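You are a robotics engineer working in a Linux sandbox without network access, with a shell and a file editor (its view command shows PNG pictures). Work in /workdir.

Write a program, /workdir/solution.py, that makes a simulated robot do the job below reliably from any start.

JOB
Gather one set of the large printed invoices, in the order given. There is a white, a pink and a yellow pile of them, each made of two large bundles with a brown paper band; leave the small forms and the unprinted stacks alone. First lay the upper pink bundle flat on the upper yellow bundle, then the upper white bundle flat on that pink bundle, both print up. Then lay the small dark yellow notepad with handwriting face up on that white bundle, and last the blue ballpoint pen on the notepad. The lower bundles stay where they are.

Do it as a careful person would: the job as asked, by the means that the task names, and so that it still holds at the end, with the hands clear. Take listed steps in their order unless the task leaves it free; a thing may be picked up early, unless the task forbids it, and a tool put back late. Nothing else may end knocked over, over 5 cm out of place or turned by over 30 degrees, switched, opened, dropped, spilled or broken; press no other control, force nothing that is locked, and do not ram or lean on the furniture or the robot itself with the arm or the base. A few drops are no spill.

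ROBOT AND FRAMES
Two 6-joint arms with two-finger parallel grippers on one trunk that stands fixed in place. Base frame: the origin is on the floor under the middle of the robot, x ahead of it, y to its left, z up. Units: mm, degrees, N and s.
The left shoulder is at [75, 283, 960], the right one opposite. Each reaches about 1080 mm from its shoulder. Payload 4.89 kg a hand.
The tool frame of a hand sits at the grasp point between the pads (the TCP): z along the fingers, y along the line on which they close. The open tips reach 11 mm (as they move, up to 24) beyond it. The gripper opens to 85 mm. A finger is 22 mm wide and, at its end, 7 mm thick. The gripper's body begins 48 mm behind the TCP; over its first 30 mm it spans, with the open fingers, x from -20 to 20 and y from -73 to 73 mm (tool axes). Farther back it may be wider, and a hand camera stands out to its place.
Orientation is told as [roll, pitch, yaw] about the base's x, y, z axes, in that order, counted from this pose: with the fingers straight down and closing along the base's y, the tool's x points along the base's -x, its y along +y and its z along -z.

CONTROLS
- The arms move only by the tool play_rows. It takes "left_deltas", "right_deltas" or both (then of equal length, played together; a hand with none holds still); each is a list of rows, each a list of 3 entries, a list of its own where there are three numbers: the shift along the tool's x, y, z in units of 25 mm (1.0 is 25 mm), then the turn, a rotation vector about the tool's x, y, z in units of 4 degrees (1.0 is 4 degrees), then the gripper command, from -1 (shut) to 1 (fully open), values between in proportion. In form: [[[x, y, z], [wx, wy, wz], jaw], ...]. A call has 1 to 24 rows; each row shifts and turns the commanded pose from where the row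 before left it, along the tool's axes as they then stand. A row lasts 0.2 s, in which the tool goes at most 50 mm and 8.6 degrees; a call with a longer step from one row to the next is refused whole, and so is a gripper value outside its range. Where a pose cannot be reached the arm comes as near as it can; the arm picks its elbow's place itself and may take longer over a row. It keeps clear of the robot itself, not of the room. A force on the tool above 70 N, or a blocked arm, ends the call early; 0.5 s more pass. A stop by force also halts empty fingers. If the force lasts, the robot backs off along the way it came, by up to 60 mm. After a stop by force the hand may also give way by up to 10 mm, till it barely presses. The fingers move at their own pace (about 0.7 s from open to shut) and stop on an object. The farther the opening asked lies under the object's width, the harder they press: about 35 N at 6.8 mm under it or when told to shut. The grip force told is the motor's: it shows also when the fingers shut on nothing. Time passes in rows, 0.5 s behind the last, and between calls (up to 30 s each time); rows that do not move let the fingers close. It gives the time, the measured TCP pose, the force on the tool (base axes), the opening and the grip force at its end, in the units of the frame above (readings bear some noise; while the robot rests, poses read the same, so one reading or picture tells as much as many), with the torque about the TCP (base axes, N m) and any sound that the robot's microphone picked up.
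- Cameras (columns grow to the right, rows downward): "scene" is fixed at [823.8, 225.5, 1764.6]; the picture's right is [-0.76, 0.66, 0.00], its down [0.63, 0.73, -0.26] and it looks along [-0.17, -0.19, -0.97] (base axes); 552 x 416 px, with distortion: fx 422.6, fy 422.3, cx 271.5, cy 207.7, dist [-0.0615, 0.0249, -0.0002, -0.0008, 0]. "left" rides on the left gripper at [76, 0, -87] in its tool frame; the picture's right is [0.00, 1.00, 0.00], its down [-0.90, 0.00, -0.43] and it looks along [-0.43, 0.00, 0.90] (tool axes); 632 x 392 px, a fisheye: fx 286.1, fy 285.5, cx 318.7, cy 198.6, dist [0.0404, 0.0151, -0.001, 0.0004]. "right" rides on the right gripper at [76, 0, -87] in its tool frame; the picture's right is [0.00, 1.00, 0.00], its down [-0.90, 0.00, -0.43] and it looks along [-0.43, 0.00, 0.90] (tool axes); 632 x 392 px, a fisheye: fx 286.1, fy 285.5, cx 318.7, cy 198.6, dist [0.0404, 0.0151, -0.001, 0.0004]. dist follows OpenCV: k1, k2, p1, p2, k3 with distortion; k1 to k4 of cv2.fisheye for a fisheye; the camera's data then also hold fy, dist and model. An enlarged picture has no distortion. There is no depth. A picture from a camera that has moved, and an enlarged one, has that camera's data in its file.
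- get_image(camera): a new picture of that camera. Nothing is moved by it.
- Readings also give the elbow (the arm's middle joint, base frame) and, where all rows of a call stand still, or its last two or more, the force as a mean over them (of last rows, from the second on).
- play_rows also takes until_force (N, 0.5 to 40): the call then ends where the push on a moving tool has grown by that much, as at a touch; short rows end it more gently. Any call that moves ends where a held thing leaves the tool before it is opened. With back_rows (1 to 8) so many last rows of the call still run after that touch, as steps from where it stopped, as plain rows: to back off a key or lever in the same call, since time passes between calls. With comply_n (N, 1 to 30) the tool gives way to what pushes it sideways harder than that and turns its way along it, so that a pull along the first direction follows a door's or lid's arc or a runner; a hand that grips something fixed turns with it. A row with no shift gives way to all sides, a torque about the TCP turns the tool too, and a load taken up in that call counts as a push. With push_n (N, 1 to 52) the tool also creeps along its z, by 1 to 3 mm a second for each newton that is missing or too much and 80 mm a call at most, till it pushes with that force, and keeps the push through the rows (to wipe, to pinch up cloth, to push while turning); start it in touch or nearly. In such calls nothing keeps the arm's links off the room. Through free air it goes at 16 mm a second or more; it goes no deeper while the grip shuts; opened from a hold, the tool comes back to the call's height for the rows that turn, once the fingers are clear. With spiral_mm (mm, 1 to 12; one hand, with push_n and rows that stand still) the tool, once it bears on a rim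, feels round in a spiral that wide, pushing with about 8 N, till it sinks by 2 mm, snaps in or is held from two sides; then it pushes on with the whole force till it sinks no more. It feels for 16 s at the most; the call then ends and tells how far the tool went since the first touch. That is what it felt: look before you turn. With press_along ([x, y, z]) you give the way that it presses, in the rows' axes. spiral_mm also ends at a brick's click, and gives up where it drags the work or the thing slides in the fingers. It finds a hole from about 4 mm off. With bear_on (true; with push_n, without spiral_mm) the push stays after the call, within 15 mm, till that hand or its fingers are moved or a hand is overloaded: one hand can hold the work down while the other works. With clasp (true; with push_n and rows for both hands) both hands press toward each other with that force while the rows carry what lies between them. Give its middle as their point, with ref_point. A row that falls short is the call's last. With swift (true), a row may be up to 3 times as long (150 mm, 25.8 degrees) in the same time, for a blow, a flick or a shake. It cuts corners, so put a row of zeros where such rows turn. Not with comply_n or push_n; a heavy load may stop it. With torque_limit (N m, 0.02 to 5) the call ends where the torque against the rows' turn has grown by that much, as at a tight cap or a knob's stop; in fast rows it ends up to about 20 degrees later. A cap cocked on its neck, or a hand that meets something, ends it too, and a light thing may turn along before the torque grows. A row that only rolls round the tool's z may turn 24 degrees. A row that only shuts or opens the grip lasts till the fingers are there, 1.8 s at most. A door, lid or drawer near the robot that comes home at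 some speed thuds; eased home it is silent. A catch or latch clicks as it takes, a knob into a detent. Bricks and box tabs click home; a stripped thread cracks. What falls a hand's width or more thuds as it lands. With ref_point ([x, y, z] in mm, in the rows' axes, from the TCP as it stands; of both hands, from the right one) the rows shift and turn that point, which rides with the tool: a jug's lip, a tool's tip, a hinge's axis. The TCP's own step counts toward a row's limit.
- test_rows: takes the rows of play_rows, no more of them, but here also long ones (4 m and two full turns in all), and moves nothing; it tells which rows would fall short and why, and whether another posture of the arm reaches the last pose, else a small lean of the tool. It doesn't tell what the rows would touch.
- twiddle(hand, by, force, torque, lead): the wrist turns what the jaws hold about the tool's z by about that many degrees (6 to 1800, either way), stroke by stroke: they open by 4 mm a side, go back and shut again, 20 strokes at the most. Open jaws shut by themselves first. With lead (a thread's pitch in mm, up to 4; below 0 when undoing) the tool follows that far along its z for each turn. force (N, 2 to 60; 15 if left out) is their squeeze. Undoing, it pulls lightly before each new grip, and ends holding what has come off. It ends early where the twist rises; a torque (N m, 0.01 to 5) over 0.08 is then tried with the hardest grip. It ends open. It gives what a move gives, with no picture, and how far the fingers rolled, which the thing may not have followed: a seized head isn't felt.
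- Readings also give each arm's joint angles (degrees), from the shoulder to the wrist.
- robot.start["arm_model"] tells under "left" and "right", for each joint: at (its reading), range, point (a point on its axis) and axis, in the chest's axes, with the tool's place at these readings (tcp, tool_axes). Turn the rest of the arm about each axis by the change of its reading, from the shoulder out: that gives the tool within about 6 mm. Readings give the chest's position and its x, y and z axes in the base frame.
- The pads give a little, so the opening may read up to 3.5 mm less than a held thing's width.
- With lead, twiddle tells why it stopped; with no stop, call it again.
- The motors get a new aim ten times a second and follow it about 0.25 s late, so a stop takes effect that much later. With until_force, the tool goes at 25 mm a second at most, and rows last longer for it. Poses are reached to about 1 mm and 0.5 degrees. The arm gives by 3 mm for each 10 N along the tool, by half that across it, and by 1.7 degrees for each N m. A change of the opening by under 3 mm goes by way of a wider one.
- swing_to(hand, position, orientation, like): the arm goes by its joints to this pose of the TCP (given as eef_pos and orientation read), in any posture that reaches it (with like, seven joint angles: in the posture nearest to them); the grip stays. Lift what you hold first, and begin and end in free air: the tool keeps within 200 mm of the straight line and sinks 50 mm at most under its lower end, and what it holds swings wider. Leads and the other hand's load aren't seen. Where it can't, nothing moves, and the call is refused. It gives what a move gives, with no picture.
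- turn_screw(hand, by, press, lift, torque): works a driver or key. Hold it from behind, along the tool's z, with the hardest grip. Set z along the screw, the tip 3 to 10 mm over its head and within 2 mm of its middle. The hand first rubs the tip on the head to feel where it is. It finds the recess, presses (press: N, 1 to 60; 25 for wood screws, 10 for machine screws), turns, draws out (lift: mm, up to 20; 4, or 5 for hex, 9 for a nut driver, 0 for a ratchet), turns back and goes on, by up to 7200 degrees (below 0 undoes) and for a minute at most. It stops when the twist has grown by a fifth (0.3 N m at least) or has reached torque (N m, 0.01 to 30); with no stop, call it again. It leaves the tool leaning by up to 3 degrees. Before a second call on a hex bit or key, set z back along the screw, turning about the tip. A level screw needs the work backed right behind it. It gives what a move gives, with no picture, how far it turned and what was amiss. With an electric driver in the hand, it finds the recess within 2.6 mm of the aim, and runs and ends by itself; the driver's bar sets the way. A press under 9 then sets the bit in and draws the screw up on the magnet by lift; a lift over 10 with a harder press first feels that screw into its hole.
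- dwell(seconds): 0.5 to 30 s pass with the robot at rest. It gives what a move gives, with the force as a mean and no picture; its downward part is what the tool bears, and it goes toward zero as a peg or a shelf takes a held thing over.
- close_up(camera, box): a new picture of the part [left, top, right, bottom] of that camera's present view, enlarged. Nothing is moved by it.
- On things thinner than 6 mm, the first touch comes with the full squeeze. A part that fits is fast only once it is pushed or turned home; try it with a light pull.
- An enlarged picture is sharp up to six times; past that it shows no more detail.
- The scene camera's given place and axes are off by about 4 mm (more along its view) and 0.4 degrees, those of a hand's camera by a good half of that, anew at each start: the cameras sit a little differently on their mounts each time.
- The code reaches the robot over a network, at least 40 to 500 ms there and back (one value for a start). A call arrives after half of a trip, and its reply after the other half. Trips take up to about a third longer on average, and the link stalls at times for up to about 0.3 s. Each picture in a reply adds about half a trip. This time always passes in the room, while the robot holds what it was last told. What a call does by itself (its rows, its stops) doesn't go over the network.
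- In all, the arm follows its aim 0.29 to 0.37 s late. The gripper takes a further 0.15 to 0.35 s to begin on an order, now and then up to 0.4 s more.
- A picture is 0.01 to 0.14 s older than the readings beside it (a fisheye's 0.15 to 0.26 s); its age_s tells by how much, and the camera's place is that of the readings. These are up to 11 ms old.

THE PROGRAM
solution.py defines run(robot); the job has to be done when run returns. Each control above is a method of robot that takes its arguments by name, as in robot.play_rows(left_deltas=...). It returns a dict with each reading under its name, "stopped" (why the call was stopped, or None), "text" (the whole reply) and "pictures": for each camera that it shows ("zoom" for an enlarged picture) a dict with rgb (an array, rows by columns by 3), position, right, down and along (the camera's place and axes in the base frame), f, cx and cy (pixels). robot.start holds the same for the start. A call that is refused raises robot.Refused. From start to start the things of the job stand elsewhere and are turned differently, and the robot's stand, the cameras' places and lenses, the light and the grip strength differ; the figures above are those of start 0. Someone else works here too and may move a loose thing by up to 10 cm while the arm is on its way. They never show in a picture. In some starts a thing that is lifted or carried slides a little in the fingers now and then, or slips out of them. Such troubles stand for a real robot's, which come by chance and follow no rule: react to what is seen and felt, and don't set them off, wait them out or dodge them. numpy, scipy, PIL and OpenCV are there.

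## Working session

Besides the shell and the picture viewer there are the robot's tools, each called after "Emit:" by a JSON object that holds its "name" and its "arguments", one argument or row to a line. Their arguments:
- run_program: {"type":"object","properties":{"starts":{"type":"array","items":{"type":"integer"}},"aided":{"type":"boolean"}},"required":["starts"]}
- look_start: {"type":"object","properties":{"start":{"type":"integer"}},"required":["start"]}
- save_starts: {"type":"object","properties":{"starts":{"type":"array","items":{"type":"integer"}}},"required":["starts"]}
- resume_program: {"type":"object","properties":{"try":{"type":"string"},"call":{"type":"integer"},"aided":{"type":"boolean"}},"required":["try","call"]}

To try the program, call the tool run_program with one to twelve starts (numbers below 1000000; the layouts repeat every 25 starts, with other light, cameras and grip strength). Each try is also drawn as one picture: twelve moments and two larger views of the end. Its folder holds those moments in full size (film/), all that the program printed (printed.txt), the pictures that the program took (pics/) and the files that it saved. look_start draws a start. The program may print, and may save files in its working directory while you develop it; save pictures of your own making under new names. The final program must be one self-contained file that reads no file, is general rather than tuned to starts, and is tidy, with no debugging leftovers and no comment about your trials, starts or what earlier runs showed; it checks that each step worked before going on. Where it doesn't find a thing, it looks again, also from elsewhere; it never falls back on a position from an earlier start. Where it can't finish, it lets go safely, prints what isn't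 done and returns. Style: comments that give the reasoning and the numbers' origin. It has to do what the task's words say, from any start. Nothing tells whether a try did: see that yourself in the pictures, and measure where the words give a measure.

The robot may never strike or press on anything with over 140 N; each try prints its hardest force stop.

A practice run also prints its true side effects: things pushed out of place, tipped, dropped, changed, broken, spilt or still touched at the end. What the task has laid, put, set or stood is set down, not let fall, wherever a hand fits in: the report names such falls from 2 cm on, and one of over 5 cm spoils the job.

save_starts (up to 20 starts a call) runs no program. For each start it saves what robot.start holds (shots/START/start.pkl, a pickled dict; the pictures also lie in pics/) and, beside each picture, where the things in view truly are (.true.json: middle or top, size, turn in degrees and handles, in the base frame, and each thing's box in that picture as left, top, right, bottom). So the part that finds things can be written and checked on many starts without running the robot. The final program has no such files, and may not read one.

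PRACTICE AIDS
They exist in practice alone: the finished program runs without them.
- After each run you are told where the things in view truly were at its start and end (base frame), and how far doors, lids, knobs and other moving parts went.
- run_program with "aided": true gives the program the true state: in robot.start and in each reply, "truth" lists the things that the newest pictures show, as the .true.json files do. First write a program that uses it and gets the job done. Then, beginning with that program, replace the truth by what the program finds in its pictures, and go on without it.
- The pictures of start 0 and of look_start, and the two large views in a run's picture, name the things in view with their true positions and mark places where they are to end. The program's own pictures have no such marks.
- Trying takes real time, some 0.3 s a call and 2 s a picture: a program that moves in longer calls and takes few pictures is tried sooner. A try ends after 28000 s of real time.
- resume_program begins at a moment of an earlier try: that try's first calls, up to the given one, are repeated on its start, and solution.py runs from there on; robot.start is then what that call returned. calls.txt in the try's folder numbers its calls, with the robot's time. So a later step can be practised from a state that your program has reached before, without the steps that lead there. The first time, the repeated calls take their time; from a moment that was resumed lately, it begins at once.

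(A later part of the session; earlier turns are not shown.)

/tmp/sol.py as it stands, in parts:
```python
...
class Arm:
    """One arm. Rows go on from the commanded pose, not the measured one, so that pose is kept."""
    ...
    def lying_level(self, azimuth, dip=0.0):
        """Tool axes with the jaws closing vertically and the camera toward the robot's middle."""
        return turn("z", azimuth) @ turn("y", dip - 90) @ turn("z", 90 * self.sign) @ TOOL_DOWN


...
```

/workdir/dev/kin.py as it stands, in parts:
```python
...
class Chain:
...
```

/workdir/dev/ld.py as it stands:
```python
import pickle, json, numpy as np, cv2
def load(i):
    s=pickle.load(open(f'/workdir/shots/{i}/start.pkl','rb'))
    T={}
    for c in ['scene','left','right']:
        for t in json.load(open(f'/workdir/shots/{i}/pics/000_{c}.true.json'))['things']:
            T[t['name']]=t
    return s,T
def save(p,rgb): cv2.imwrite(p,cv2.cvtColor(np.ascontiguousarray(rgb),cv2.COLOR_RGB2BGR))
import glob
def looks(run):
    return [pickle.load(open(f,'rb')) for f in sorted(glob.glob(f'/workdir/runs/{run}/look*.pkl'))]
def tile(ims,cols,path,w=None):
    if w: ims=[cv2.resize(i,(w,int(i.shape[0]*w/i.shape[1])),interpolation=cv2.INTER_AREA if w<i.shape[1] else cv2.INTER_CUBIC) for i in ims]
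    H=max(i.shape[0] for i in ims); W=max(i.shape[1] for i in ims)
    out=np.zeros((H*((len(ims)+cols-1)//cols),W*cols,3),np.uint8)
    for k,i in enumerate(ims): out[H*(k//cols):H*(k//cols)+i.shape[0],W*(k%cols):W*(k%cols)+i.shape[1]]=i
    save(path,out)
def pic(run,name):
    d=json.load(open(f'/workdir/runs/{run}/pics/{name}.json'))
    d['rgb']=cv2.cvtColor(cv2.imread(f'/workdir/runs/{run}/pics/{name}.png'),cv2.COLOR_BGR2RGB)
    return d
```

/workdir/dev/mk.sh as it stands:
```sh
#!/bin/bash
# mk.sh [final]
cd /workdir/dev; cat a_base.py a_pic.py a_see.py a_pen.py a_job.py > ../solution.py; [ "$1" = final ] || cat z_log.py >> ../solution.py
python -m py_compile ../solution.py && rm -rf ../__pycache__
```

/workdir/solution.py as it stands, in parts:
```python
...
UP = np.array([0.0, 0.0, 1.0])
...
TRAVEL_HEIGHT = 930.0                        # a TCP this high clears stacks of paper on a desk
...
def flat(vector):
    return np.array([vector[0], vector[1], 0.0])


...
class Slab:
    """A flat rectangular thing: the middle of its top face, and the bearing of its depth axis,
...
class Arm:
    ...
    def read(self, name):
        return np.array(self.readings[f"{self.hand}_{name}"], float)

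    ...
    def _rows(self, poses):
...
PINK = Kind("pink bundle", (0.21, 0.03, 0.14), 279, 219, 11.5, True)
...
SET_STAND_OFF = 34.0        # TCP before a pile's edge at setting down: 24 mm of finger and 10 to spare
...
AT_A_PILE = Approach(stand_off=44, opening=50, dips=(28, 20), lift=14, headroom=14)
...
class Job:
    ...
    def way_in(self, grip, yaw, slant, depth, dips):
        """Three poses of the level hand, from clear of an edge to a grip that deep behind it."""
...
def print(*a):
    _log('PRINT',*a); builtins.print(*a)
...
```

Emit:
{"name": "run_program", "arguments": {
  "starts": [5,6,10,12],
  "aided": true
}}

```text
start 5: the program ran to its end; ended at 805 s after 409 calls; force stops 0; side effects: white wad on the floor; white wad was dropped, not set down; picture: runs/019_start5/film.png
truly, at the start (base frame, mm): banded pink invoice bundle 01257 middle [696.0, 13.0, 777.0], turned -89.0 degrees; banded yellow invoice bundle 01257 middle [688.0, -263.0, 777.0], turned -96.0 degrees; banded white invoice bundle 01257 middle [702.0, 241.0, 778.0], turned -90.0 degrees; yellow notepad middle [925.0, 51.0, 842.0], turned -90.0 degrees; blue ballpoint pen middle [943.0, 213.0, 766.0], turned -3.0 degrees; banded yellow invoice bundle 01401 middle [689.0, -262.0, 766.0], turned -96.0 degrees; banded white invoice bundle 01401 middle [700.0, 240.0, 766.0], turned -90.0 degrees; banded pink invoice bundle 01401 middle [698.0, 14.0, 766.0], turned -89.0 degrees
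truly, at the end (base frame, mm): banded pink invoice bundle 01257 middle [689.0, -262.0, 788.0], turned -94.0 degrees; banded yellow invoice bundle 01257 middle [688.0, -263.0, 777.0], turned -96.0 degrees; banded white invoice bundle 01257 middle [484.0, 326.0, 6.0], turned 123.0 degrees; yellow notepad middle [925.0, 51.0, 842.0], turned -90.0 degrees; blue ballpoint pen middle [943.0, 213.0, 766.0], turned -3.0 degrees; banded yellow invoice bundle 01401 middle [689.0, -262.0, 766.0], turned -96.0 degrees; face-down pink sheet 01248 middle [712.0, -524.0, 793.0], its own corners [[563.0, -618.0, 793.0], [583.0, -403.0, 793.0], [861.0, -430.0, 793.0], [840.0, -645.0, 793.0]], 100% lying open; gathered invoice stack middle [705.0, -518.0, 784.0], turned -96.0 degrees; face-down pink sheet 01249 middle [703.0, -553.0, 794.0], its own corners [[543.0, -627.0, 794.0], [591.0, -417.0, 794.0], [863.0, -479.0, 794.0], [814.0, -690.0, 792.0]], 100% lying open; gathered invoice stack middle [698.0, -512.0, 768.0], turned -97.0 degrees; face-down yellow sheet 01249 middle [716.0, -547.0, 794.0], its own corners [[556.0, -621.0, 794.0], [604.0, -411.0, 793.0], [876.0, -473.0, 793.0], [827.0, -684.0, 792.0]], 100% lying open; face-down white sheet 01249 middle [718.0, -580.0, 793.0], its own corners [[563.0, -665.0, 793.0], [597.0, -452.0, 793.0], [873.0, -495.0, 793.0], [839.0, -709.0, 791.0]], 100% lying open; face-down white sheet 01250 middle [720.0, -618.0, 794.0], its own corners [[558.0, -689.0, 793.0], [611.0, -480.0, 794.0], [881.0, -547.0, 793.0], [829.0, -757.0, 789.0]], 100% lying open; face-down yellow sheet 01250 middle [720.0, -619.0, 794.0], its own corners [[559.0, -690.0, 793.0], [611.0, -481.0, 795.0], [882.0, -548.0, 794.0], [830.0, -758.0, 790.0]], 100% lying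 open; topmost face-down pink sheet 01250 middle [721.0, -620.0, 794.0], its own corners [[559.0, -691.0, 793.0], [612.0, -482.0, 795.0], [882.0, -549.0, 794.0], [830.0, -759.0, 790.0]], 100% lying open
PLAN 2 {'white': [0.5], 'notepad': [0.3], 'pen': [0.7]}
INJECTED drop of white at 0.50 [455.1  10.7 814.1]
the left hand did not get to [407.  25. 684.] (out of reach)
the white bundle is nowhere to be seen
the white bundle is nowhere to be seen
the white bundle is nowhere to be seen
the white bundle is nowhere to be seen
the white bundle is nowhere to be seen
the white bundle is nowhere to be seen
the white bundle is nowhere to be seen
Stopped: no success in 8 attempts. Not done: white bundle on pink bundle; notepad on white bundle; pen on notepad

start 6: the program ran to its end; ended at 312 s after 170 calls; force stops 0; side effects: none; picture: runs/019_start6/film.png
truly, at the start (base frame, mm): banded pink invoice bundle 01257 middle [646.0, 63.0, 777.0], turned -89.0 degrees; banded yellow invoice bundle 01257 middle [638.0, -213.0, 777.0], turned -96.0 degrees; banded white invoice bundle 01257 middle [652.0, 291.0, 778.0], turned -90.0 degrees; yellow notepad middle [875.0, 101.0, 842.0], turned -90.0 degrees; blue ballpoint pen middle [823.0, 212.0, 766.0], turned -106.0 degrees; banded yellow invoice bundle 01401 middle [639.0, -212.0, 766.0], turned -96.0 degrees; banded white invoice bundle 01401 middle [650.0, 290.0, 766.0], turned -90.0 degrees; banded pink invoice bundle 01401 middle [648.0, 64.0, 766.0], turned -89.0 degrees; small clear cup middle [872.0, 312.0, 778.0], turned -90.0 degrees; gathered invoice stack middle [655.0, -468.0, 784.0], turned -96.0 degrees; face-down pink sheet 01248 middle [662.0, -474.0, 793.0], its own corners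 [[513.0, -568.0, 793.0], [533.0, -353.0, 793.0], [811.0, -380.0, 793.0], [790.0, -595.0, 793.0]], 100% lying open; gathered invoice stack middle [648.0, -462.0, 768.0], turned -97.0 degrees; face-down yellow sheet 01249 middle [666.0, -497.0, 794.0], its own corners [[506.0, -571.0, 794.0], [554.0, -361.0, 793.0], [826.0, -423.0, 793.0], [777.0, -634.0, 792.0]], 100% lying open; face-down pink sheet 01249 middle [653.0, -503.0, 794.0], its own corners [[493.0, -577.0, 794.0], [541.0, -367.0, 794.0], [813.0, -429.0, 794.0], [764.0, -640.0, 792.0]], 100% lying open; green rag middle [956.0, 480.0, 776.0], its own corners [[857.0, 619.0, 763.0], [865.0, 346.0, 761.0], [1063.0, 366.0, 761.0], [1056.0, 609.0, 761.0]], 56% lying open; grey rag middle [982.0, 431.0, 762.0], its own corners [[900.0, 488.0, 761.0], [919.0, 353.0, 761.0], [1069.0, 375.0, 762.0], [1041.0, 511.0, 761.0]], 92% lying open
truly, at the end (base frame, mm): banded pink invoice bundle 01257 middle [569.0, 61.0, 777.0], turned -89.0 degrees; banded yellow invoice bundle 01257 middle [638.0, -213.0, 777.0], turned -96.0 degrees; banded white invoice bundle 01257 middle [652.0, 291.0, 778.0], turned -90.0 degrees; yellow notepad middle [875.0, 101.0, 842.0], turned -90.0 degrees; blue ballpoint pen middle [823.0, 212.0, 766.0], turned -106.0 degrees; black rag middle [560.0, -778.0, 772.0], its own corners [[491.0, -825.0, 763.0], [631.0, -821.0, 764.0], [622.0, -730.0, 761.0], [487.0, -739.0, 757.0]], 66% lying open; banded white invoice bundle 01401 middle [650.0, 290.0, 766.0], turned -90.0 degrees; blank white slip stack middle [622.0, -659.0, 776.0], turned -98.0 degrees; topmost face-down pink sheet 01250 middle [671.0, -570.0, 794.0], its own corners [[509.0, -641.0, 793.0], [562.0, -432.0, 795.0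], [832.0, -499.0, 794.0], [780.0, -709.0, 790.0]], 100% lying open; face-down yellow sheet 01250 middle [670.0, -569.0, 794.0], its own corners [[509.0, -640.0, 793.0], [561.0, -431.0, 795.0], [832.0, -498.0, 794.0], [780.0, -708.0, 790.0]], 100% lying open; face-down white sheet 01250 middle [670.0, -568.0, 794.0], its own corners [[508.0, -639.0, 793.0], [561.0, -430.0, 794.0], [831.0, -497.0, 793.0], [779.0, -707.0, 789.0]], 100% lying open; red rag middle [528.0, -883.0, 770.0], its own corners [[514.0, -812.0, 762.0], [519.0, -954.0, 762.0], [548.0, -949.0, 765.0], [547.0, -817.0, 766.0]], 68% lying open; face-down white sheet 01249 middle [668.0, -530.0, 793.0], its own corners [[513.0, -615.0, 793.0], [547.0, -402.0, 793.0], [823.0, -445.0, 793.0], [789.0, -659.0, 791.0]], 100% lying open; face-down pink sheet 01249 middle [653.0, -503.0, 794.0], its own corners [[493.0, -577.0, 794.0], [541.0, -367.0, 794.0], [813.0, -429.0, 794.0], [764.0, -640.0, 792.0]], 100% lying open; paper clip middle [673.0, -790.0, 761.0], turned -150.0 degrees; face-down yellow sheet 01249 middle [666.0, -497.0, 794.0], its own corners [[506.0, -571.0, 794.0], [554.0, -361.0, 793.0], [826.0, -423.0, 793.0], [777.0, -634.0, 792.0]], 100% lying open
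PLAN 3 {'pink': [0.15], 'white': [0.95], 'notepad': [0.7], 'pen': [0.2]}
the level hand has no way to carry the pink bundle
the level hand has no way to carry the pink bundle
the level hand has no way to carry the pink bundle
the level hand has no way to carry the pink bundle
the level hand has no way to carry the pink bundle
the level hand has no way to carry the pink bundle
the level hand has no way to carry the pink bundle
the level hand has no way to carry the pink bundle
Stopped: no success in 8 attempts. Not done: pink bundle on yellow bundle; white bundle on pink bundle; notepad on white bundle; pen on notepad

start 10: the program ran to its end; ended at 829 s after 369 calls; force stops 0; side effects: none; picture: runs/019_start10/film.png
truly, at the start (base frame, mm): banded pink invoice bundle 01257 middle [746.0, 63.0, 777.0], turned -89.0 degrees; banded yellow invoice bundle 01257 middle [738.0, -213.0, 777.0], turned -96.0 degrees; banded white invoice bundle 01257 middle [752.0, 291.0, 778.0], turned -90.0 degrees; yellow notepad middle [975.0, 101.0, 842.0], turned -90.0 degrees; blue ballpoint pen middle [923.0, 212.0, 766.0], turned -106.0 degrees; banded white invoice bundle 01401 middle [750.0, 290.0, 766.0], turned -90.0 degrees; banded yellow invoice bundle 01401 middle [739.0, -212.0, 766.0], turned -96.0 degrees; banded pink invoice bundle 01401 middle [748.0, 64.0, 766.0], turned -89.0 degrees; gathered invoice stack middle [755.0, -468.0, 784.0], turned -96.0 degrees; gathered invoice stack middle [748.0, -462.0, 768.0], turned -97.0 degrees; face-down pink sheet 01248 middle [762.0, -474.0, 793.0], its own corners [[613.0, -568.0, 793.0], [633.0, -353.0, 793.0], [911.0, -380.0, 793.0], [890.0, -595.0, 793.0]], 100% lying open
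truly, at the end (base frame, mm): banded pink invoice bundle 01257 middle [738.0, -215.0, 788.0], turned -96.0 degrees; banded yellow invoice bundle 01257 middle [739.0, -214.0, 777.0], turned -95.0 degrees; banded white invoice bundle 01257 middle [736.0, -214.0, 800.0], turned -96.0 degrees; yellow notepad middle [738.0, -216.0, 809.0], turned -96.0 degrees; blue ballpoint pen middle [740.0, -215.0, 816.0], turned 84.0 degrees; face-down pink sheet 01248 middle [762.0, -474.0, 793.0], its own corners [[613.0, -568.0, 793.0], [633.0, -353.0, 793.0], [911.0, -380.0, 793.0], [890.0, -595.0, 793.0]], 100% lying open; gathered invoice stack middle [755.0, -468.0, 784.0], turned -96.0 degrees; face-down pink sheet 01249 middle [753.0, -503.0, 794.0], its own corners [[593.0, -577.0, 794.0], [641.0, -367.0, 794.0], [913.0, -429.0, 794.0], [864.0, -640.0, 792.0]], 100% lying open; face-down yellow sheet 01249 middle [766.0, -497.0, 794.0], its own corners [[606.0, -571.0, 794.0], [654.0, -361.0, 793.0], [926.0, -423.0, 793.0], [877.0, -634.0, 792.0]], 100% lying open; gathered invoice stack middle [748.0, -462.0, 768.0], turned -97.0 degrees; face-down white sheet 01249 middle [768.0, -530.0, 793.0], its own corners [[613.0, -615.0, 793.0], [647.0, -402.0, 793.0], [923.0, -445.0, 793.0], [889.0, -659.0, 791.0]], 100% lying open; banded yellow invoice bundle 01401 middle [739.0, -212.0, 766.0], turned -95.0 degrees; face-down white sheet 01250 middle [770.0, -568.0, 794.0], its own corners [[608.0, -639.0, 793.0], [661.0, -430.0, 794.0], [931.0, -497.0, 793.0], [879.0, -707.0, 789.0]], 100% lying open; face-down yellow sheet 01250 middle [770.0, -569.0, 794.0], its own corners [[609.0, -640.0, 793.0], [661.0, -431.0, 795.0], [932.0, -498.0, 794.0], [880.0, -708.0, 790.0]], 100%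 lying open; topmost face-down pink sheet 01250 middle [771.0, -570.0, 794.0], its own corners [[609.0, -641.0, 793.0], [662.0, -432.0, 795.0], [932.0, -499.0, 794.0], [880.0, -709.0, 790.0]], 100% lying open
PLAN 0 {'pink': [0.4], 'white': [0.75], 'notepad': [0.55], 'pen': [0.5]}
INJECTED drop of pink at 0.40 [503.7 -57.8 803. ]
INJECTED drop of white at 0.75 [505.1 -85.3 814.2]
the left hand did not get to [ 664. -200.  841.] (stopped in row 3 (left hand): the held thing left the tool; the commanded pose is now the measured one)
the left hand did not get to [ 663. -200.  841.] (stopped in row 3 (left hand): the held thing left the tool; the commanded pose is now the measured one)
INJECTED drop of notepad at 0.55 [656.5 -75.8 874.2]
the left hand did not get to [934. 257. 888.] (stopped in row 12 (left hand): the held thing left the tool; the commanded pose is now the measured one)
INJECTED drop of pen at 0.50 [827.6  33.5 888.8]
the right hand did not get to [ 740. -212.  847.] (stopped in row 19 (right hand): the held thing left the tool; the commanded pose is now the measured one)
The set is gathered.

start 12: the program ran to its end; ended at 681 s after 385 calls; force stops 0; side effects: pink wad on the floor; pink wad was dropped, not set down; picture: runs/019_start12/film.png
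truly, at the start (base frame, mm): banded pink invoice bundle 01257 middle [696.0, -37.0, 777.0], turned -88.0 degrees; banded yellow invoice bundle 01257 middle [688.0, -313.0, 777.0], turned -95.0 degrees; banded white invoice bundle 01257 middle [702.0, 191.0, 778.0], turned -90.0 degrees; yellow notepad middle [925.0, 1.0, 842.0], turned -90.0 degrees; blue ballpoint pen middle [873.0, 113.0, 766.0], turned -105.0 degrees; banded white invoice bundle 01401 middle [700.0, 190.0, 766.0], turned -90.0 degrees; banded yellow invoice bundle 01401 middle [689.0, -312.0, 766.0], turned -96.0 degrees; banded pink invoice bundle 01401 middle [697.0, -36.0, 766.0], turned -88.0 degrees; small clear cup middle [922.0, 212.0, 778.0], turned -90.0 degrees
truly, at the end (base frame, mm): banded pink invoice bundle 01257 middle [235.0, 431.0, 5.0], turned -164.0 degrees; banded yellow invoice bundle 01257 middle [688.0, -313.0, 777.0], turned -95.0 degrees; banded white invoice bundle 01257 middle [702.0, 191.0, 778.0], turned -90.0 degrees; yellow notepad middle [925.0, 1.0, 842.0], turned -90.0 degrees; blue ballpoint pen middle [873.0, 113.0, 766.0], turned -105.0 degrees; banded yellow invoice bundle 01401 middle [689.0, -312.0, 766.0], turned -95.0 degrees; face-down pink sheet 01248 middle [712.0, -574.0, 793.0], its own corners [[563.0, -668.0, 793.0], [583.0, -453.0, 793.0], [861.0, -480.0, 793.0], [841.0, -695.0, 793.0]], 100% lying open; gathered invoice stack middle [705.0, -568.0, 784.0], turned -95.0 degrees; gathered invoice stack middle [698.0, -562.0, 768.0], turned -96.0 degrees; face-down pink sheet 01249 middle [703.0, -603.0, 794.0], its own corners [[543.0, -677.0, 794.0], [591.0, -466.0, 794.0], [863.0, -529.0, 794.0], [815.0, -740.0, 792.0]], 100% lying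 open; face-down yellow sheet 01249 middle [716.0, -597.0, 794.0], its own corners [[556.0, -671.0, 794.0], [604.0, -460.0, 793.0], [876.0, -523.0, 793.0], [828.0, -734.0, 792.0]], 100% lying open; face-down white sheet 01249 middle [718.0, -630.0, 793.0], its own corners [[563.0, -715.0, 793.0], [597.0, -502.0, 793.0], [873.0, -545.0, 793.0], [839.0, -758.0, 791.0]], 100% lying open
PLAN 1 {'pink': [0.7], 'white': [0.3], 'notepad': [0.85], 'pen': [0.9]}
INJECTED drop of pink at 0.70 [ 455.8 -200.8  803.6]
the left hand did not get to [ 402. -185.  674.] (out of reach)
the left hand did not get to [ 482.  695. 1110.] (stopped in row 16 (left hand): the held thing left the tool; the commanded pose is now the measured one)
the pink bundle is nowhere to be seen
the pink bundle is nowhere to be seen
the pink bundle is nowhere to be seen
the pink bundle is nowhere to be seen
the pink bundle is nowhere to be seen
the pink bundle is nowhere to be seen
the pink bundle is nowhere to be seen
Stopped: no success in 8 attempts. Not done: pink bundle on yellow bundle; white bundle on pink bundle; notepad on white bundle; pen on notepad
```

```bash
cd /workdir; grep -v '    fit' runs/019_start10/log.txt | awk '$1>150 && $1<480' | cut -c1-200 | grep -v "^[0-9]* spot" | grep -v "set_jaws\|has_moved False"; echo; grep -v '    fit' runs/019_start6/log.txt | head -24 | cut -c1-200; echo;  grep -v '    fit' runs/019_start5/log.txt | grep -A6 -B3 'PRINT INJ' | cut -c1-200
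```

```text
156 check_hold (right, pink bundle) -> None right p[ 568.6 -194.8  797. ] F[ 0.4 -0.3 -4.9] M[0.05, 0.49, 0.02] w10.8
158 feel ([ 568.2 -195.1  774.8], 5.0) -> True right p[ 568.6 -194.9  788.3] F[ 0.1  0.9 -1.6] M[-0.03, 0.35, 0.03] w10.8
168 carry (pink bundle, S([665.5  47.8 780.9] 5.1), 83.8, , S([ 740.9 -211.5  783. ] -5.4)) -> None 
180 feel ([ 669.  -201.7  780.8], 3.0) -> True left p[ 669.  -201.8  807.2] F[0.4 0.8 1.1] M[-0.03, 0.07, -0.01] w85.3
184 rub ([ 740.7 -210.1  807.2], z[0.21, -0.15, -0.97], 12) -> None left p[ 738.9 -211.1  806.9] F[-6.6  2.1 12. ] M[0.0, 0.23, 0.05] w85.6
191 slide (pink bundle, S([ 671.1 -203.2  792. ] -5.7), S([ 740.9 -211.5  783. ] -5.4)) -> S([ 739.3 -212.3  794.5] -6.0) 
191 slide_home (pink bundle, S([ 671.1 -203.2  792. ] -5.7), S([ 740.9 -211.5  783. ] -5.4)) -> None 
195 support_of (white bundle, S([754.5 291.1 783. ] 0.9)) -> (S([755.  291.4 783. ] 0.6), ) 
202 feel ([754.5 291.1 769.2], 3.0) -> True left p[754.1 290.5 794.3] F[-0.5  0.6  1.6] M[-0.07, 0.04, -0.03] w85.1
207 rub ([675.  290.3 794.3], z[0.0, 0.0, -1.0], 12) -> None left p[677.7 290.  794. ] F[ 5.   0.2 12.4] M[0.01, 0.02, 0.01] w86.1
212 slide (white bundle, S([754.5 291.1 783. ] 0.9), S([677.  290.3 783. ] 0.6)) -> S([678.  291.6 784.1] 0.6) 
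212 support_of (white bundle, S([678.  291.6 784.1] 0.6)) -> (S([755.  291.4 783. ] 0.6), ) 
212 slide_out (white bundle, S([754.5 291.1 783. ] 0.9)) -> (S([678.  291.6 784.1] 0.6), 77.0, ) 
226 feel ([563.5 288.3 778.3], 6.0, z[0.91, 0.25, -0.34]) -> False right p[563.7 288.4 778.4] F[0.2 0.7 0.2] M[0.0, 0.03, -0.01] w50.5
229 feel ([571.5 290.5 778.3], 6.0, z[0.96, 0.27, -0.0]) -> False right p[571.6 290.8 778.5] F[ 0.1 -0.2  0.1] M[0.0, 0.0, 0.03] w50.5
231 check_hold (right, white bundle) -> None right p[571.2 290.5 777.9] F[ 0.3  0.3 -0.1] M[0.0, 0.03, -0.03] w11.7
247 carry (white bundle, S([678.  291.6 784.1] 0.6), 77.0, , S([ 739.3 -212.3  794.5] -6.0)) !! INJECTED drop of white at 0.75 [505.1 -85.3 814.2]
247 PRINT INJECTED drop of white at 0.75 [505.1 -85.3 814.2]
252 feel ([504.  -85.  684.2], 5.0) -> True right p[505.6 -84.3 797.8] F[ 1.4 -0.5  1.5] M[-0.04, -0.06, -0.01] w11.5
266 withdraw () -> None 
269 support_of (white bundle, S([616.9 -87.4 802. ] 2.4)) -> (S([ 740.9 -211.5  783. ] -5.4), ) 
277 feel ([616.2 -86.9 789.1], 3.0) -> True left p[616.3 -87.8 816.8] F[ 1.1 -0.2  0.3] M[-0.02, -0.01, 0.02] w85.2
282 rub ([ 663.8 -200.4  816.8], z[0.07, -0.06, -1.0], 12) -> None left p[ 664.3 -200.4  816.1] F[-3.4  5.9 11.3] M[0.23, 0.07, 0.09] w86.4
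284 STOPPED stopped in row 3 (left hand): the held thing left the tool; the commanded pose is now the measured one left p[ 664.2 -200.5  817.5] F[1.3 0.2 0.3] M[-0.02, 0.06, 0.02] w85.0 clock: 283.6
284 slide (white bundle, S([616.9 -87.4 802. ] 2.4), S([ 663.7 -199.1  783. ] -5.4)) !! the left hand did not get to [ 664. -200.  841.] (stopped in row 3 (left hand): the held thing left the tool; th
284 slide_out (white bundle, S([616.9 -87.4 802. ] 2.4)) !! the left hand did not get to [ 664. -200.  841.] (stopped in row 3 (left hand): the held thing left the tool; the commanded pose is now the 
284 PRINT the left hand did not get to [ 664. -200.  841.] (stopped in row 3 (left hand): the held thing left the tool; the commanded pose is now the measured one)
293 withdraw () -> None 
297 support_of (white bundle, S([ 665.6 -192.3  805.7] -4.5)) -> (S([ 740.9 -211.5  783. ] -5.4), ) 
304 feel ([ 664.8 -191.8  792.8], 3.0) -> True left p[ 664.9 -192.1  817.1] F[-0.9 -0.1  1.1] M[0.0, 0.01, 0.03] w85.0
307 rub ([ 662.6 -200.   817.1], z[0.07, -0.05, -1.0], 12) -> None left p[ 664.2 -199.1  816.4] F[-0.1  6.4 11.3] M[0.32, -0.01, 0.05] w86.3
308 STOPPED stopped in row 3 (left hand): the held thing left the tool; the commanded pose is now the measured one left p[ 662.9 -199.9  817.7] F[-0.3  1.   0.4] M[-0.02, 0.04, 0.03] w85.1 clock: 308.
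308 slide (white bundle, S([ 665.6 -192.3  805.7] -4.5), S([ 663.7 -199.1  783. ] -5.4)) !! the left hand did not get to [ 663. -200.  841.] (stopped in row 3 (left hand): the held thing left the tool
308 slide_out (white bundle, S([ 665.6 -192.3  805.7] -4.5)) !! the left hand did not get to [ 663. -200.  841.] (stopped in row 3 (left hand): the held thing left the tool; the commanded pose is now 
308 PRINT the left hand did not get to [ 663. -200.  841.] (stopped in row 3 (left hand): the held thing left the tool; the commanded pose is now the measured one)
318 withdraw () -> None 
322 support_of (white bundle, S([ 665.1 -196.3  806. ] -4.5)) -> (S([ 740.9 -211.5  783. ] -5.4), ) 
329 feel ([ 664.4 -195.7  793.1], 3.0) -> True left p[ 664.6 -195.4  817.4] F[-0.3  0.4  0. ] M[0.05, -0.01, 0.03] w85.1
332 rub ([ 662.7 -199.2  817.4], z[0.07, -0.05, -1.0], 12) -> None left p[ 664.3 -197.6  816.3] F[-0.2  3.1 10.9] M[0.22, 0.01, 0.13] w85.8
338 slide (white bundle, S([ 665.1 -196.3  806. ] -4.5), S([ 663.7 -199.1  783. ] -5.4)) -> S([ 665.2 -195.8  806.3] -4.5) 
338 support_of (white bundle, S([ 665.2 -195.8  806.3] -4.5)) -> (S([ 740.9 -211.5  783. ] -5.4), ) 
338 slide_out (white bundle, S([ 665.1 -196.3  806. ] -4.5)) -> (S([ 665.2 -195.8  806.3] -4.5), 76.8, ) 
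351 feel ([ 550.7 -188.9  800.5], 6.0, z[0.92, 0.17, -0.34]) -> False right p[ 550.9 -189.   800.4] F[ 0.7 -0.1  0.1] M[0.01, -0.04, 0.02] w50.1
354 feel ([ 558.8 -187.4  800.5], 6.0, z[0.98, 0.18, -0.0]) -> False right p[ 558.4 -187.6  799.4] F[-0.3 -0.6 -0.7] M[-0.04, 0.0, -0.01] w50.1
356 check_hold (right, white bundle) -> None right p[ 558.5 -187.6  799.5] F[0.3 0.8 0.3] M[0.08, 0.0, 0.02] w11.6
364 check_hold (right, white bundle) -> None right p[ 566.6 -194.2  808.8] F[-0.5  0.7 -5.4] M[0.08, 0.53, 0.01] w11.6
366 feel ([ 566.7 -194.2  786.2], 5.0) -> True right p[ 567.  -194.6  799.6] F[ 1.   1.  -2.2] M[-0.04, 0.34, 0.02] w11.6
376 carry (white bundle, S([ 665.2 -195.8  806.3] -4.5), 76.8, , S([ 739.3 -212.3  794.5] -6.0)) -> None 
388 feel ([ 671.9 -204.4  794.1], 3.0) -> True left p[ 671.7 -205.   818.6] F[-0.1  0.6  1.6] M[-0.02, 0.02, -0.03] w85.0
392 rub ([ 739.2 -210.9  818.6], z[0.21, -0.16, -0.97], 12) -> None left p[ 737.1 -212.9  818.4] F[-5.7 -0.2 13. ] M[-0.01, 0.17, 0.0] w85.4
398 slide (white bundle, S([ 674.1 -206.   805.4] -5.7), S([ 739.3 -212.3  794.5] -6.0)) -> S([ 738.5 -215.1  805.9] -6.3) 
398 slide_home (white bundle, S([ 674.1 -206.   805.4] -5.7), S([ 739.3 -212.3  794.5] -6.0)) -> None 
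408 support_of (notepad, S([975.9 103.3 845. ] 0.3)) -> (S([1054.1   52.5  839. ] 1.2), ) 
416 feel ([980.8 105.3 844.4], 3.0) -> True left p[981.3 105.1 868.6] F[-0.3  0.   0.2] M[-0.02, 0.04, -0.01] w50.5
419 rub ([962.  101.7 868.6], z[0.49, -0.09, -0.87], 6) -> None left p[963.5 102.6 868.4] F[2.5 1.2 4.4] M[0.01, -0.04, 0.01] w50.5
424 slide (notepad, S([975.9 103.3 845. ] 0.3), S([959.1 100.  839. ] 1.2)) -> S([959.1 101.  845.2] 0.9) 
424 support_of (notepad, S([959.1 101.  845.2] 0.9)) -> (S([1054.6   52.9  839.2] 0.9), ) 
424 slide_out (notepad, S([975.9 103.3 845. ] 0.3)) -> (S([959.1 101.  845.2] 0.9), 40.7, ) 
441 feel ([900.8  97.9 842.2], 6.0, z[0.96, 0.27, -0.0]) -> False right p[901.1  97.9 841.7] F[-1.   0.5  0.4] M[0.02, 0.02, -0.04] w23.9
442 feel ([908.8 100.2 842.2], 6.0, z[0.96, 0.27, -0.0]) -> False right p[908.6 100.2 842.8] F[0.4 0.6 0.4] M[-0.05, 0.01, -0.03] w23.9
444 check_hold (right, notepad) -> None right p[908.6 100.2 842.5] F[ 0.6  1.  -0.4] M[0.02, 0.04, -0.01] w6.1
457 carry (notepad, S([959.1 101.  845.2] 0.9), 40.7, , S([ 738.5 -215.1  805.9] -6.3)) !! INJECTED drop of notepad at 0.55 [656.5 -75.8 874.2]
457 PRINT INJECTED drop of notepad at 0.55 [656.5 -75.8 874.2]
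472 withdraw () -> None 

0 PRINT PLAN 3 {'pink': [0.15], 'white': [0.95], 'notepad': [0.7], 'pen': [0.2]}
6 spot (, white bundle, [780.   0. 800.], 600) -> S([649.6 285.1 782. ] 0.0) 
6 spot (, yellow bundle, [780.   0. 800.], 600) -> S([ 631.8 -212.2  791. ] -5.7) 
6 spot (, pink bundle, [780.   0. 800.], 600) -> S([641.5  60.9 793. ] 1.2) 
21 spot (, white bundle, [649.6 285.1 782. ], 190) -> S([651.6 285.  782. ] 0.3) 
25 spot (, pink bundle, [641.5  60.9 793. ], 190) -> S([643.8  59.3 785. ] 1.5) 
29 spot (, yellow bundle, [ 631.8 -212.2  791. ], 190) -> S([ 634.8 -215.3  785. ] -5.7) 
33 spot (, pink bundle, [643.8  59.3 785. ], 190) -> S([644.1  59.7 783. ] 1.5) 
33 support_of (pink bundle, S([644.1  59.7 783. ] 1.5)) -> (S([643.8  59.3 785. ] 1.5), ) 
42 feel ([644.1  59.7 769.2], 3.0) -> True left p[644.3  59.3 793.6] F[ 0.2 -0.7 -0.1] M[-0.01, -0.02, -0.03] w85.1
42 has_moved False
47 rub ([563.8  57.6 793.6], z[0.0, 0.0, -1.0], 12) -> None left p[567.1  57.1 793.6] F[ 5.5 -1.4 11.4] M[0.07, 0.03, -0.02] w85.5
54 spot (, pink bundle, [565.8  57.7 783.4], 190) -> S([567.1  57.6 781.4] 1.2) 
54 slide (pink bundle, S([644.1  59.7 783. ] 1.5), S([565.8  57.7 785. ] 1.5)) -> S([566.8  57.8 783.4] 1.2) 
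54 support_of (pink bundle, S([566.8  57.8 783.4] 1.2)) -> (S([643.8  59.3 785. ] 1.5), ) 
54 slide_out (pink bundle, S([644.1  59.7 783. ] 1.5)) -> (S([566.8  57.8 783.4] 1.2), 77.0, ) 
58 carry (pink bundle, S([566.8  57.8 783.4] 1.2), 77.0, , S([ 634.8 -215.3  785. ] -5.7)) !! the level hand has no way to carry the pink bundle
58 PRINT the level hand has no way to carry the pink bundle
68 withdraw () -> None 
71 spot (, pink bundle, [566.8  57.8 783.4], 190) -> S([567.3  57.3 783.4] 1.5) 
71 support_of (pink bundle, S([567.3  57.3 783.4] 1.5)) -> (S([643.8  59.3 785. ] 1.5), ) 
80 feel ([567.3  57.3 769.6], 3.0) -> True left p[569.8  55.  793.6] F[ 0.3 -0.1  0.8] M[-0.05, 0.05, 0.01] w85.3
80 has_moved False
83 rub ([565.5  57.2 793.6], z[0.0, 0.0, -1.0], 12) -> None left p[569.5  54.5 793.4] F[ 1.6  1.1 10.8] M[0.06, 0.1, -0.16] w85.4

165 set_jaws (0.0) -> 11.6 left p[519.5 236.3 777.9] F[ 0.8  0.  -0.1] M[0.05, 0.02, -0.03] w11.6
165 check_hold (left, white bundle) -> None left p[519.5 236.3 777.9] F[ 0.8  0.  -0.1] M[0.05, 0.02, -0.03] w11.6
179 carry (white bundle, S([625.7 237.1 783.9] 0.6), 77.5, , S([ 687.3 -263.6  794.4] -3.9)) !! INJECTED drop of white at 0.50 [455.1  10.7 814.1]
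179 PRINT INJECTED drop of white at 0.50 [455.1  10.7 814.1]
181 feel ([454.7  10.7 684.1], 5.0) -> False left p[455.6   9.9 812.8] F[-0.9 -0.3 -0.7] M[0.03, 0.55, 0.01] w11.6
184 set_jaws (30.0) -> 30.8 left p[455.6   9.9 813. ] F[ 0.  -0.5 -4.1] M[-0.04, 0.05, -0.02] w30.8
186 PRINT the left hand did not get to [407.  25. 684.] (out of reach)
197 withdraw () -> None 
200 spot (, white bundle, [561.1   7.9 819.9], 190) -> None 
204 spot (, white bundle, [561.1   7.9 819.9], 190) -> None 
```

```bash
cd /workdir && cat dev/kin.py; grep -l "test_rows" runs/01[2-7]*/calls.txt | while read f; do echo -n "$(dirname $f | xargs basename): "; awk '{printf "%s", ($4=="test_rows")?"T":"."}' $f | sed 's/\.\+/./g'; echo; done
```

```text
import numpy as np
from scipy.spatial.transform import Rotation as Rot
from scipy.optimize import least_squares
R0=np.diag([-1.,1.,-1.])
def rot_of(o): return Rot.from_euler('xyz',o,degrees=True).as_matrix()@R0
def rpy_of(R): return Rot.from_matrix(R@R0.T).as_euler('xyz',degrees=True)
class Chain:
    def __init__(s,start,hand):
        m=start['arm_model'][hand]; s.m=m
        s.at=np.array(m['at']); s.pt=np.array(m['point']); s.ax=np.array(m['axis']); s.rng=np.array(m['range'])
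        s.tcp=np.array(m['tcp']); s.R=np.array(m['tool_axes']).T
        s.c=np.array(start['chest position'])
    def fk(s,q):
        R=np.eye(3); t=np.zeros(3); pts=[]
        for i in range(7):
            pts.append(R@s.pt[i]+t+s.c)
            if i==2: continue
            r=Rot.from_rotvec(s.ax[i]*np.radians(q[i]-s.at[i])).as_matrix()
            t=t+R@(s.pt[i]-r@s.pt[i]); R=R@r
        return R@s.tcp+t+s.c,R@s.R,np.array(pts)
    def ik(s,p,R,q0):
        idx=[0,1,3,4,5,6]
        def f(x):
            q=np.zeros(7); q[idx]=x
            a,b,_=s.fk(q)
            return np.r_[a-p,200*Rot.from_matrix(b@R.T).as_rotvec()]
        r=least_squares(f,np.clip(np.array(q0)[idx],s.rng[idx,0]+1,s.rng[idx,1]-1),bounds=(s.rng[idx,0],s.rng[idx,1]))
        q=np.zeros(7); q[idx]=r.x
        return q,np.linalg.norm(r.fun)
    def all(s,p,R,n=30):
        rs=np.random.RandomState(0); out=[]
        for k in range(n):
            q,e=s.ik(p,R,rs.uniform(s.rng[:,0],s.rng[:,1]))
            if e<1 and not any(np.abs(q-o).max()<2 for o in out): out.append(q)
        return out
012_start10: .T.T.T.T.
012_start2: .TTT.T.T.T.
012_start7: .T.T.T.T.
013_start40: .T.T.T.T.
013_start41: .T.T.T.T.
013_start42: .T.T.T.T.
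013_start43: .T.T.T.T.
013_start44: .T.T.T.T.
013_start45: .T.T.T.T.
013_start46: .T.T.T.T.
013_start47: .T.T.T.T.
014_start13: .T.T.T.T.
014_start18: .T.T.T.T.T.
014_start20: .T.T.T.T.
014_start31: .T.T.T.T.
014_start35: .T.T.T.T.
014_start9: .T.T.T.T.T.T.T.T.
015_start9: .T.T.T.T.T.
016_start9: .T.T.T.T.T.T.T.
017_start50: .T.T.T.T.
017_start51: .T.T.T.T.
017_start52: .T.T.T.T.T.T.
017_start54: .T.T.T.T.
017_start55: .T.T.T.T.T.T.T.T.T.T.T.
017_start57: .T.T.T.T.T.T.
017_start58: .T.T.T.T.
017_start59: .T.T.T.T.T.T.T.T.T.
```

```bash
cd /workdir && grep -n -m3 -B2 test_rows runs/019_start6/calls.txt | head; cat > dev/mkres.py <<'E'
# generic resume harness:  mkres.py START FILE  (FILE holds the body of run(); job, S(), sh are there)
import sys,numpy as np,subprocess,textwrap
from ld import *
i=int(sys.argv[1]); s,T=load(i%25)
sh=np.array(T['yellow notepad']['centre'][:2])-[925,51]
subprocess.run(['/workdir/dev/mk.sh'])
am={h:{k:np.array(v).tolist() for k,v in m.items()} for h,m in s['arm_model'].items()}
open('/workdir/solution.py','a').write(f'''
def run(robot):
    robot.start.update(robot.dwell(seconds=0.5)); robot.start['arm_model']={{h:{{k:np.array(v) for k,v in m.items()}} for h,m in {am}.items()}}
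    robot.start['chest position']=np.array([0,0,960.])
    job=Job(robot); sh=np.array({sh.tolist()}+[0])
    S=lambda p,y,k:Slab(np.array(p,float),y,k.depth,k.width)
'''+textwrap.indent(open(sys.argv[2]).read(),'    '))
E
cat > /tmp/body.py <<'E'
arm=job.carrier=job.arms[1]; job.guide=job.arms[0]; arm.is_level=True
slab=S([566.8,57.8,783.4],1.2,PINK); target=S([634.8,-215.3,785],-5.7,PINK); jut=77; way=AT_A_PILE; kind=PINK
depth = jut - way.stand_off
grip = slab.front + slab.axis * depth - UP * kind.thickness / 2
release = target.front - target.axis * SET_STAND_OFF + UP * kind.thickness / 2
height = max(grip[2] + way.lift, release[2] + way.headroom)
for slant in (15,0,25,-10,35,-20):
    inward = job.way_in(grip, slab.yaw, slant, depth, way.dips)
    outward = job.way_in(release, target.yaw, slant, depth, AT_A_PILE.dips)[::-1]
    above = [(flat(position) + UP * z, axes) for (position, axes), z in ((inward[0], TRAVEL_HEIGHT), (inward[2], height), (outward[0], height), (outward[2], TRAVEL_HEIGHT))]
    poses=above[:1] + inward + above[1:3] + outward + above[3:]
    print(slant,[p.round().tolist() for p,_ in poses] if slant==15 else '')
    print(robot.test_rows(right_deltas=arm._rows(poses))['text'][:700])
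E
cd dev; python mkres.py 6 /tmp/body.py
```

```text
21-21 54.5 s get_image
22-22 58.5 s play_rows
23:23 58.9 s test_rows
24:24 59.5 s test_rows
25:25 60.0 s test_rows
```

Emit:
{"name": "resume_program", "arguments": {
  "try": "019_start6",
  "call": 22
}}

```text
start 6: the program ran to its end; ended at 63 s after 7 calls; force stops 0; side effects: none; picture: runs/020_start6/film.png
truly, at the start (base frame, mm): banded pink invoice bundle 01257 middle [646.0, 63.0, 777.0], turned -89.0 degrees; banded yellow invoice bundle 01257 middle [638.0, -213.0, 777.0], turned -96.0 degrees; banded white invoice bundle 01257 middle [652.0, 291.0, 778.0], turned -90.0 degrees; yellow notepad middle [875.0, 101.0, 842.0], turned -90.0 degrees; blue ballpoint pen middle [823.0, 212.0, 766.0], turned -106.0 degrees; banded yellow invoice bundle 01401 middle [639.0, -212.0, 766.0], turned -96.0 degrees; banded white invoice bundle 01401 middle [650.0, 290.0, 766.0], turned -90.0 degrees; banded pink invoice bundle 01401 middle [648.0, 64.0, 766.0], turned -89.0 degrees; small clear cup middle [872.0, 312.0, 778.0], turned -90.0 degrees; gathered invoice stack middle [655.0, -468.0, 784.0], turned -96.0 degrees; face-down pink sheet 01248 middle [662.0, -474.0, 793.0], its own corners [[513.0, -568.0, 793.0], [533.0, -353.0, 793.0], [811.0, -380.0, 793.0], [790.0, -595.0, 793.0]], 100% lying open; gathered invoice stack middle [648.0, -462.0, 768.0], turned -97.0 degrees; face-down yellow sheet 01249 middle [666.0, -497.0, 794.0], its own corners [[506.0, -571.0, 794.0], [554.0, -361.0, 793.0], [826.0, -423.0, 793.0], [777.0, -634.0, 792.0]], 100% lying open; face-down pink sheet 01249 middle [653.0, -503.0, 794.0], its own corners [[493.0, -577.0, 794.0], [541.0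, -367.0, 794.0], [813.0, -429.0, 794.0], [764.0, -640.0, 792.0]], 100% lying open; green rag middle [956.0, 480.0, 776.0], its own corners [[857.0, 619.0, 763.0], [865.0, 346.0, 761.0], [1063.0, 366.0, 761.0], [1056.0, 609.0, 761.0]], 56% lying open; grey rag middle [982.0, 431.0, 762.0], its own corners [[900.0, 488.0, 761.0], [919.0, 353.0, 761.0], [1069.0, 375.0, 762.0], [1041.0, 511.0, 761.0]], 92% lying open
truly, at the end (base frame, mm): banded pink invoice bundle 01257 middle [569.0, 61.0, 777.0], turned -89.0 degrees; banded yellow invoice bundle 01257 middle [638.0, -213.0, 777.0], turned -96.0 degrees; banded white invoice bundle 01257 middle [652.0, 291.0, 778.0], turned -90.0 degrees; yellow notepad middle [875.0, 101.0, 842.0], turned -90.0 degrees; blue ballpoint pen middle [823.0, 212.0, 766.0], turned -106.0 degrees; black rag middle [560.0, -778.0, 772.0], its own corners [[491.0, -825.0, 763.0], [631.0, -821.0, 764.0], [622.0, -730.0, 761.0], [487.0, -739.0, 757.0]], 66% lying open; banded white invoice bundle 01401 middle [650.0, 290.0, 766.0], turned -90.0 degrees; blank white slip stack middle [622.0, -659.0, 776.0], turned -98.0 degrees; topmost face-down pink sheet 01250 middle [671.0, -570.0, 794.0], its own corners [[509.0, -641.0, 793.0], [562.0, -432.0, 795.0], [832.0, -499.0, 794.0], [780.0, -709.0, 790.0]], 100% lying open; face-down yellow sheet 01250 middle [670.0, -569.0, 794.0], its own corners [[509.0, -640.0, 793.0], [561.0, -431.0, 795.0], [832.0, -498.0, 794.0], [780.0, -708.0, 790.0]], 100% lying open; face-down white sheet 01250 middle [670.0, -568.0, 794.0], its own corners [[508.0, -639.0, 793.0], [561.0, -430.0, 794.0], [831.0, -497.0, 793.0], [779.0, -707.0, 789.0]], 100% lying open; red rag middle [528.0, -883.0, 770.0],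 its own corners [[514.0, -812.0, 762.0], [519.0, -954.0, 762.0], [548.0, -949.0, 765.0], [547.0, -817.0, 766.0]], 68% lying open; face-down white sheet 01249 middle [668.0, -530.0, 793.0], its own corners [[513.0, -615.0, 793.0], [547.0, -402.0, 793.0], [823.0, -445.0, 793.0], [789.0, -659.0, 791.0]], 100% lying open; face-down pink sheet 01249 middle [653.0, -503.0, 794.0], its own corners [[493.0, -577.0, 794.0], [541.0, -367.0, 794.0], [813.0, -429.0, 794.0], [764.0, -640.0, 792.0]], 100% lying open; paper clip middle [673.0, -790.0, 761.0], turned -150.0 degrees; face-down yellow sheet 01249 middle [666.0, -497.0, 794.0], its own corners [[506.0, -571.0, 794.0], [554.0, -361.0, 793.0], [826.0, -423.0, 793.0], [777.0, -634.0, 792.0]], 100% lying open
15 [[404.0, 39.0, 930.0], [404.0, 39.0, 778.0], [452.0, 53.0, 778.0], [460.0, 56.0, 778.0], [460.0, 56.0, 805.0], [462.0, -198.0, 805.0], [462.0, -198.0, 791.0], [454.0, -199.0, 791.0], [404.0, -208.0, 791.0], [404.0, -208.0, 930.0]]
right hand would fall short: row 8, 9, 10 (row 8: the arm would meet the robot's body; short by 8.0 mm and 19.0 degrees; another posture of the arm reaches the last pose)
0 
right hand would fall short: row 4, 5, 6, 7, 8 (row 4: the arm would meet the robot's body; short by 5.0 mm and 11.0 degrees; another posture of the arm reaches the last pose)
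25 
right hand would fall short: row 10 (row 10: the arm would meet the robot's body; short by 129.0 mm and 0.0 degrees; another posture of the arm reaches the last pose)
-10 
right hand would fall short: row 3, 4, 5, 6, 7, 8 (row 3: the arm would meet the robot's body; short by 29.0 mm and 5.0 degrees; another posture of the arm reaches the last pose)
35 
right hand would fall short: row 9, 10 (row 9: the arm would meet the robot's body; short by 13.0 mm and 2.0 degrees; another posture of the arm reaches the last pose)
-20 
right hand would fall short: row 4, 5, 6, 7, 8, 9 (row 4: the arm would meet the robot's body; short by 9.0 mm and 20.0 degrees; another posture of the arm reaches the last pose)
```

```bash
cd /workdir/dev && ./mk.sh final && cp ../solution.py /tmp/sol.py && cat > /tmp/t4.py <<'E'
import sys; sys.path.insert(0,'/tmp'); sys.path.insert(0,'/workdir/dev')
from ld import *; from sol import *; from kin import Chain
np.set_printoptions(precision=0,suppress=True,linewidth=200)
for i in range(25):
    s,T=load(i); print(i,(np.array(T['yellow notepad']['centre'][:2])-[925,51]).round(),end='; ')
print()
s,T=load(6)
class R: start=s
for h in ('right','left'):
    a=Arm(R,dict(s),h); print(h,a.base,a.span,a.offset,a.wrist_link,a.hand_length)
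    print(np.array(s['arm_model'][h]['range']).T)
arm=Arm(R,dict(s),'right'); ch=Chain(s,'right')
for p,az,dip in [((460,56,778),16,0),((460,56,778),1,0),((460,56,778),-9,0),((462,-198,791),9.3,0),((454,-199,791),9.3,20),((404,-208,791),9.3,28),((462,-198,791),19.3,0),((454,-201,791),19.3,20),((404,-218,791),19.3,28),((404,-218,930),19.3,28)]:
    best=None
    for q1 in (-60,-20,20,60,100):
        q,e=ch.ik(np.array(p,float),arm.lying_level(az,dip),[q1,10,0,130,70,-90,-90])
        if q[5]<0 and q[3]>0 and (best is None or e<best[1]-0.01): best=(q,e)
    q,e=best; P=ch.fk(q)[2]
    print(p,az,dip,'e%.1f'%e,q,P[3],P[4],P[5],P[6])
E
python /tmp/t4.py
```

```text
0 [0. 0.]; 1 [0. 0.]; 2 [-50. -50.]; 3 [ 0. 50.]; 4 [  0. -50.]; 5 [0. 0.]; 6 [-50.  50.]; 7 [ 50. -50.]; 8 [50.  0.]; 9 [0. 0.]; 10 [50. 50.]; 11 [50.  0.]; 12 [  0. -50.]; 13 [ 0. 50.]; 14 [0. 0.]; 15 [50. 50.]; 16 [50.  0.]; 17 [  0. -50.]; 18 [ 0. 50.]; 19 [0. 0.]; 20 [ 0. 50.]; 21 [0. 0.]; 22 [ 0. 50.]; 23 [0. 0.]; 24 [0. 0.]; 
right [  60. -420.  960.] 817.0155627764029 134.0253 100.03144999999995 242.11460000000002
[[-170.  -95.    0.    2.  -66. -170. -175.]
 [ 170.  112.    0.  164.  273.  170.  175.]]
left [ 60. 420. 960.] 816.929004167288 133.98615 100.03916000000005 242.09918000000002
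[[-170.  -95.    0.    2.  -66. -170. -175.]
 [ 170.  112.    0.  164.  273.  170.  175.]]
(460, 56, 778) 16 0 e0.0 [  50.   46.    0.  117.   73. -124.  -90.] [ 252. -179. 1253.] [325. -92. 878.] [227. -11. 878.] [323.  17. 778.]
(460, 56, 778) 1 0 e0.0 [  56.   49.    0.  107.   66. -145.  -90.] [ 235. -149. 1237.] [323. -20. 878.] [218.  52. 878.] [318.  54. 778.]
(460, 56, 778) -9 0 e0.0 [  58.   52.    0.  100.   62. -157.  -90.] [ 230. -132. 1223.] [329.  27. 878.] [221.  94. 878.] [320.  78. 778.]
(462, -198, 791) 9.3 0 e0.0 [ 15.  42.   0. 150. 102. -96. -90.] [ 334. -339. 1275.] [ 256. -360.  891.] [ 223. -237.  891.] [ 322. -221.  791.]
(454, -199, 791) 9.3 20 e0.0 [ 15.  23.   0. 145.  58. -95. -88.] [ 218. -370. 1352.] [ 296. -350.  968.] [ 263. -227.  968.] [ 322. -221.  840.]
(404, -208, 791) 9.3 28 e0.0 [ 16.  16.   0. 148.  46. -96. -87.] [ 168. -382. 1369.] [ 273. -352.  993.] [ 238. -230.  993.] [ 280. -228.  858.]
(462, -198, 791) 19.3 0 e0.0 [  3.  44.   0. 153. 107. -73. -90.] [ 355. -400. 1265.] [ 239. -405.  891.] [ 233. -278.  891.] [ 328. -245.  791.]
(454, -201, 791) 19.3 20 e0.0 [  3.  22.   0. 149.  60. -75. -96.] [ 218. -404. 1354.] [ 281. -401.  967.] [ 275. -274.  967.] [ 328. -245.  840.]
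(404, -218, 791) 19.3 28 e0.0 [  -1.   14.    0.  153.   47.  -72. -100.] [ 160. -415. 1373.] [ 249. -417.  992.] [ 252. -290.  992.] [ 286. -259.  858.]
(404, -218, 930) 19.3 28 e0.0 [  -1.  -17.    0.  144.    7.  -72. -100.] [ -64. -410. 1367.] [ 249. -417. 1131.] [ 252. -290. 1131.] [ 286. -259.  997.]
```

```bash
cd /workdir && ls runs/014_start31/film; grep -v '    fit' runs/014_start31/log.txt | grep -E "carry|slide_out" | cut -c1-200; python - <<'E'
import sys; sys.path.insert(0,'/workdir/dev')
from ld import *
import glob
f=sorted(glob.glob('/workdir/runs/014_start31/film/*.png'))
print(f)
ims=[cv2.imread(x)[...,::-1] for x in f[2:8]]
tile(ims,3,'/tmp/t1.png',w=460)
E
```

```text
00_0s.png
01_24s.png
02_43s.png
03_61s.png
04_86s.png
05_113s.png
06_145s.png
07_183s.png
08_232s.png
09_290s.png
10_358s.png
11_427s.png
104 slide_out (pink bundle, S([646.7  60.1 787. ] 1.8)) -> (S([572.8  56.6 783.6] 1.5), 74.5) 
145 carry (pink bundle, S([572.8  56.6 783.6] 1.5), 74.5, S([ 637.1 -216.3  787. ] -5.7)) -> None 
187 slide_out (white bundle, S([654.3 286.8 785. ] 0.6)) -> (S([576.  285.8 784.1] 0.6), 78.5) 
232 carry (white bundle, S([576.  285.8 784.1] 0.6), 78.5, S([ 637.3 -219.5  794.6] -5.7)) -> None 
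284 slide_out (notepad, S([874.2  98.5 848. ] 0.0)) -> (S([860.  97. 845.] 1.2), 40.5) 
328 carry (notepad, S([860.  97. 845.] 1.2), 40.5, S([ 638.2 -220.5  806.1] -6.3)) -> None 
['/workdir/runs/014_start31/film/00_0s.png', '/workdir/runs/014_start31/film/01_24s.png', '/workdir/runs/014_start31/film/02_43s.png', '/workdir/runs/014_start31/film/03_61s.png', '/workdir/runs/014_start31/film/04_86s.png', '/workdir/runs/014_start31/film/05_113s.png', '/workdir/runs/014_start31/film/06_145s.png', '/workdir/runs/014_start31/film/07_183s.png', '/workdir/runs/014_start31/film/08_232s.png', '/workdir/runs/014_start31/film/09_290s.png', '/workdir/runs/014_start31/film/10_358s.png', '/workdir/runs/014_start31/film/11_427s.png']
```

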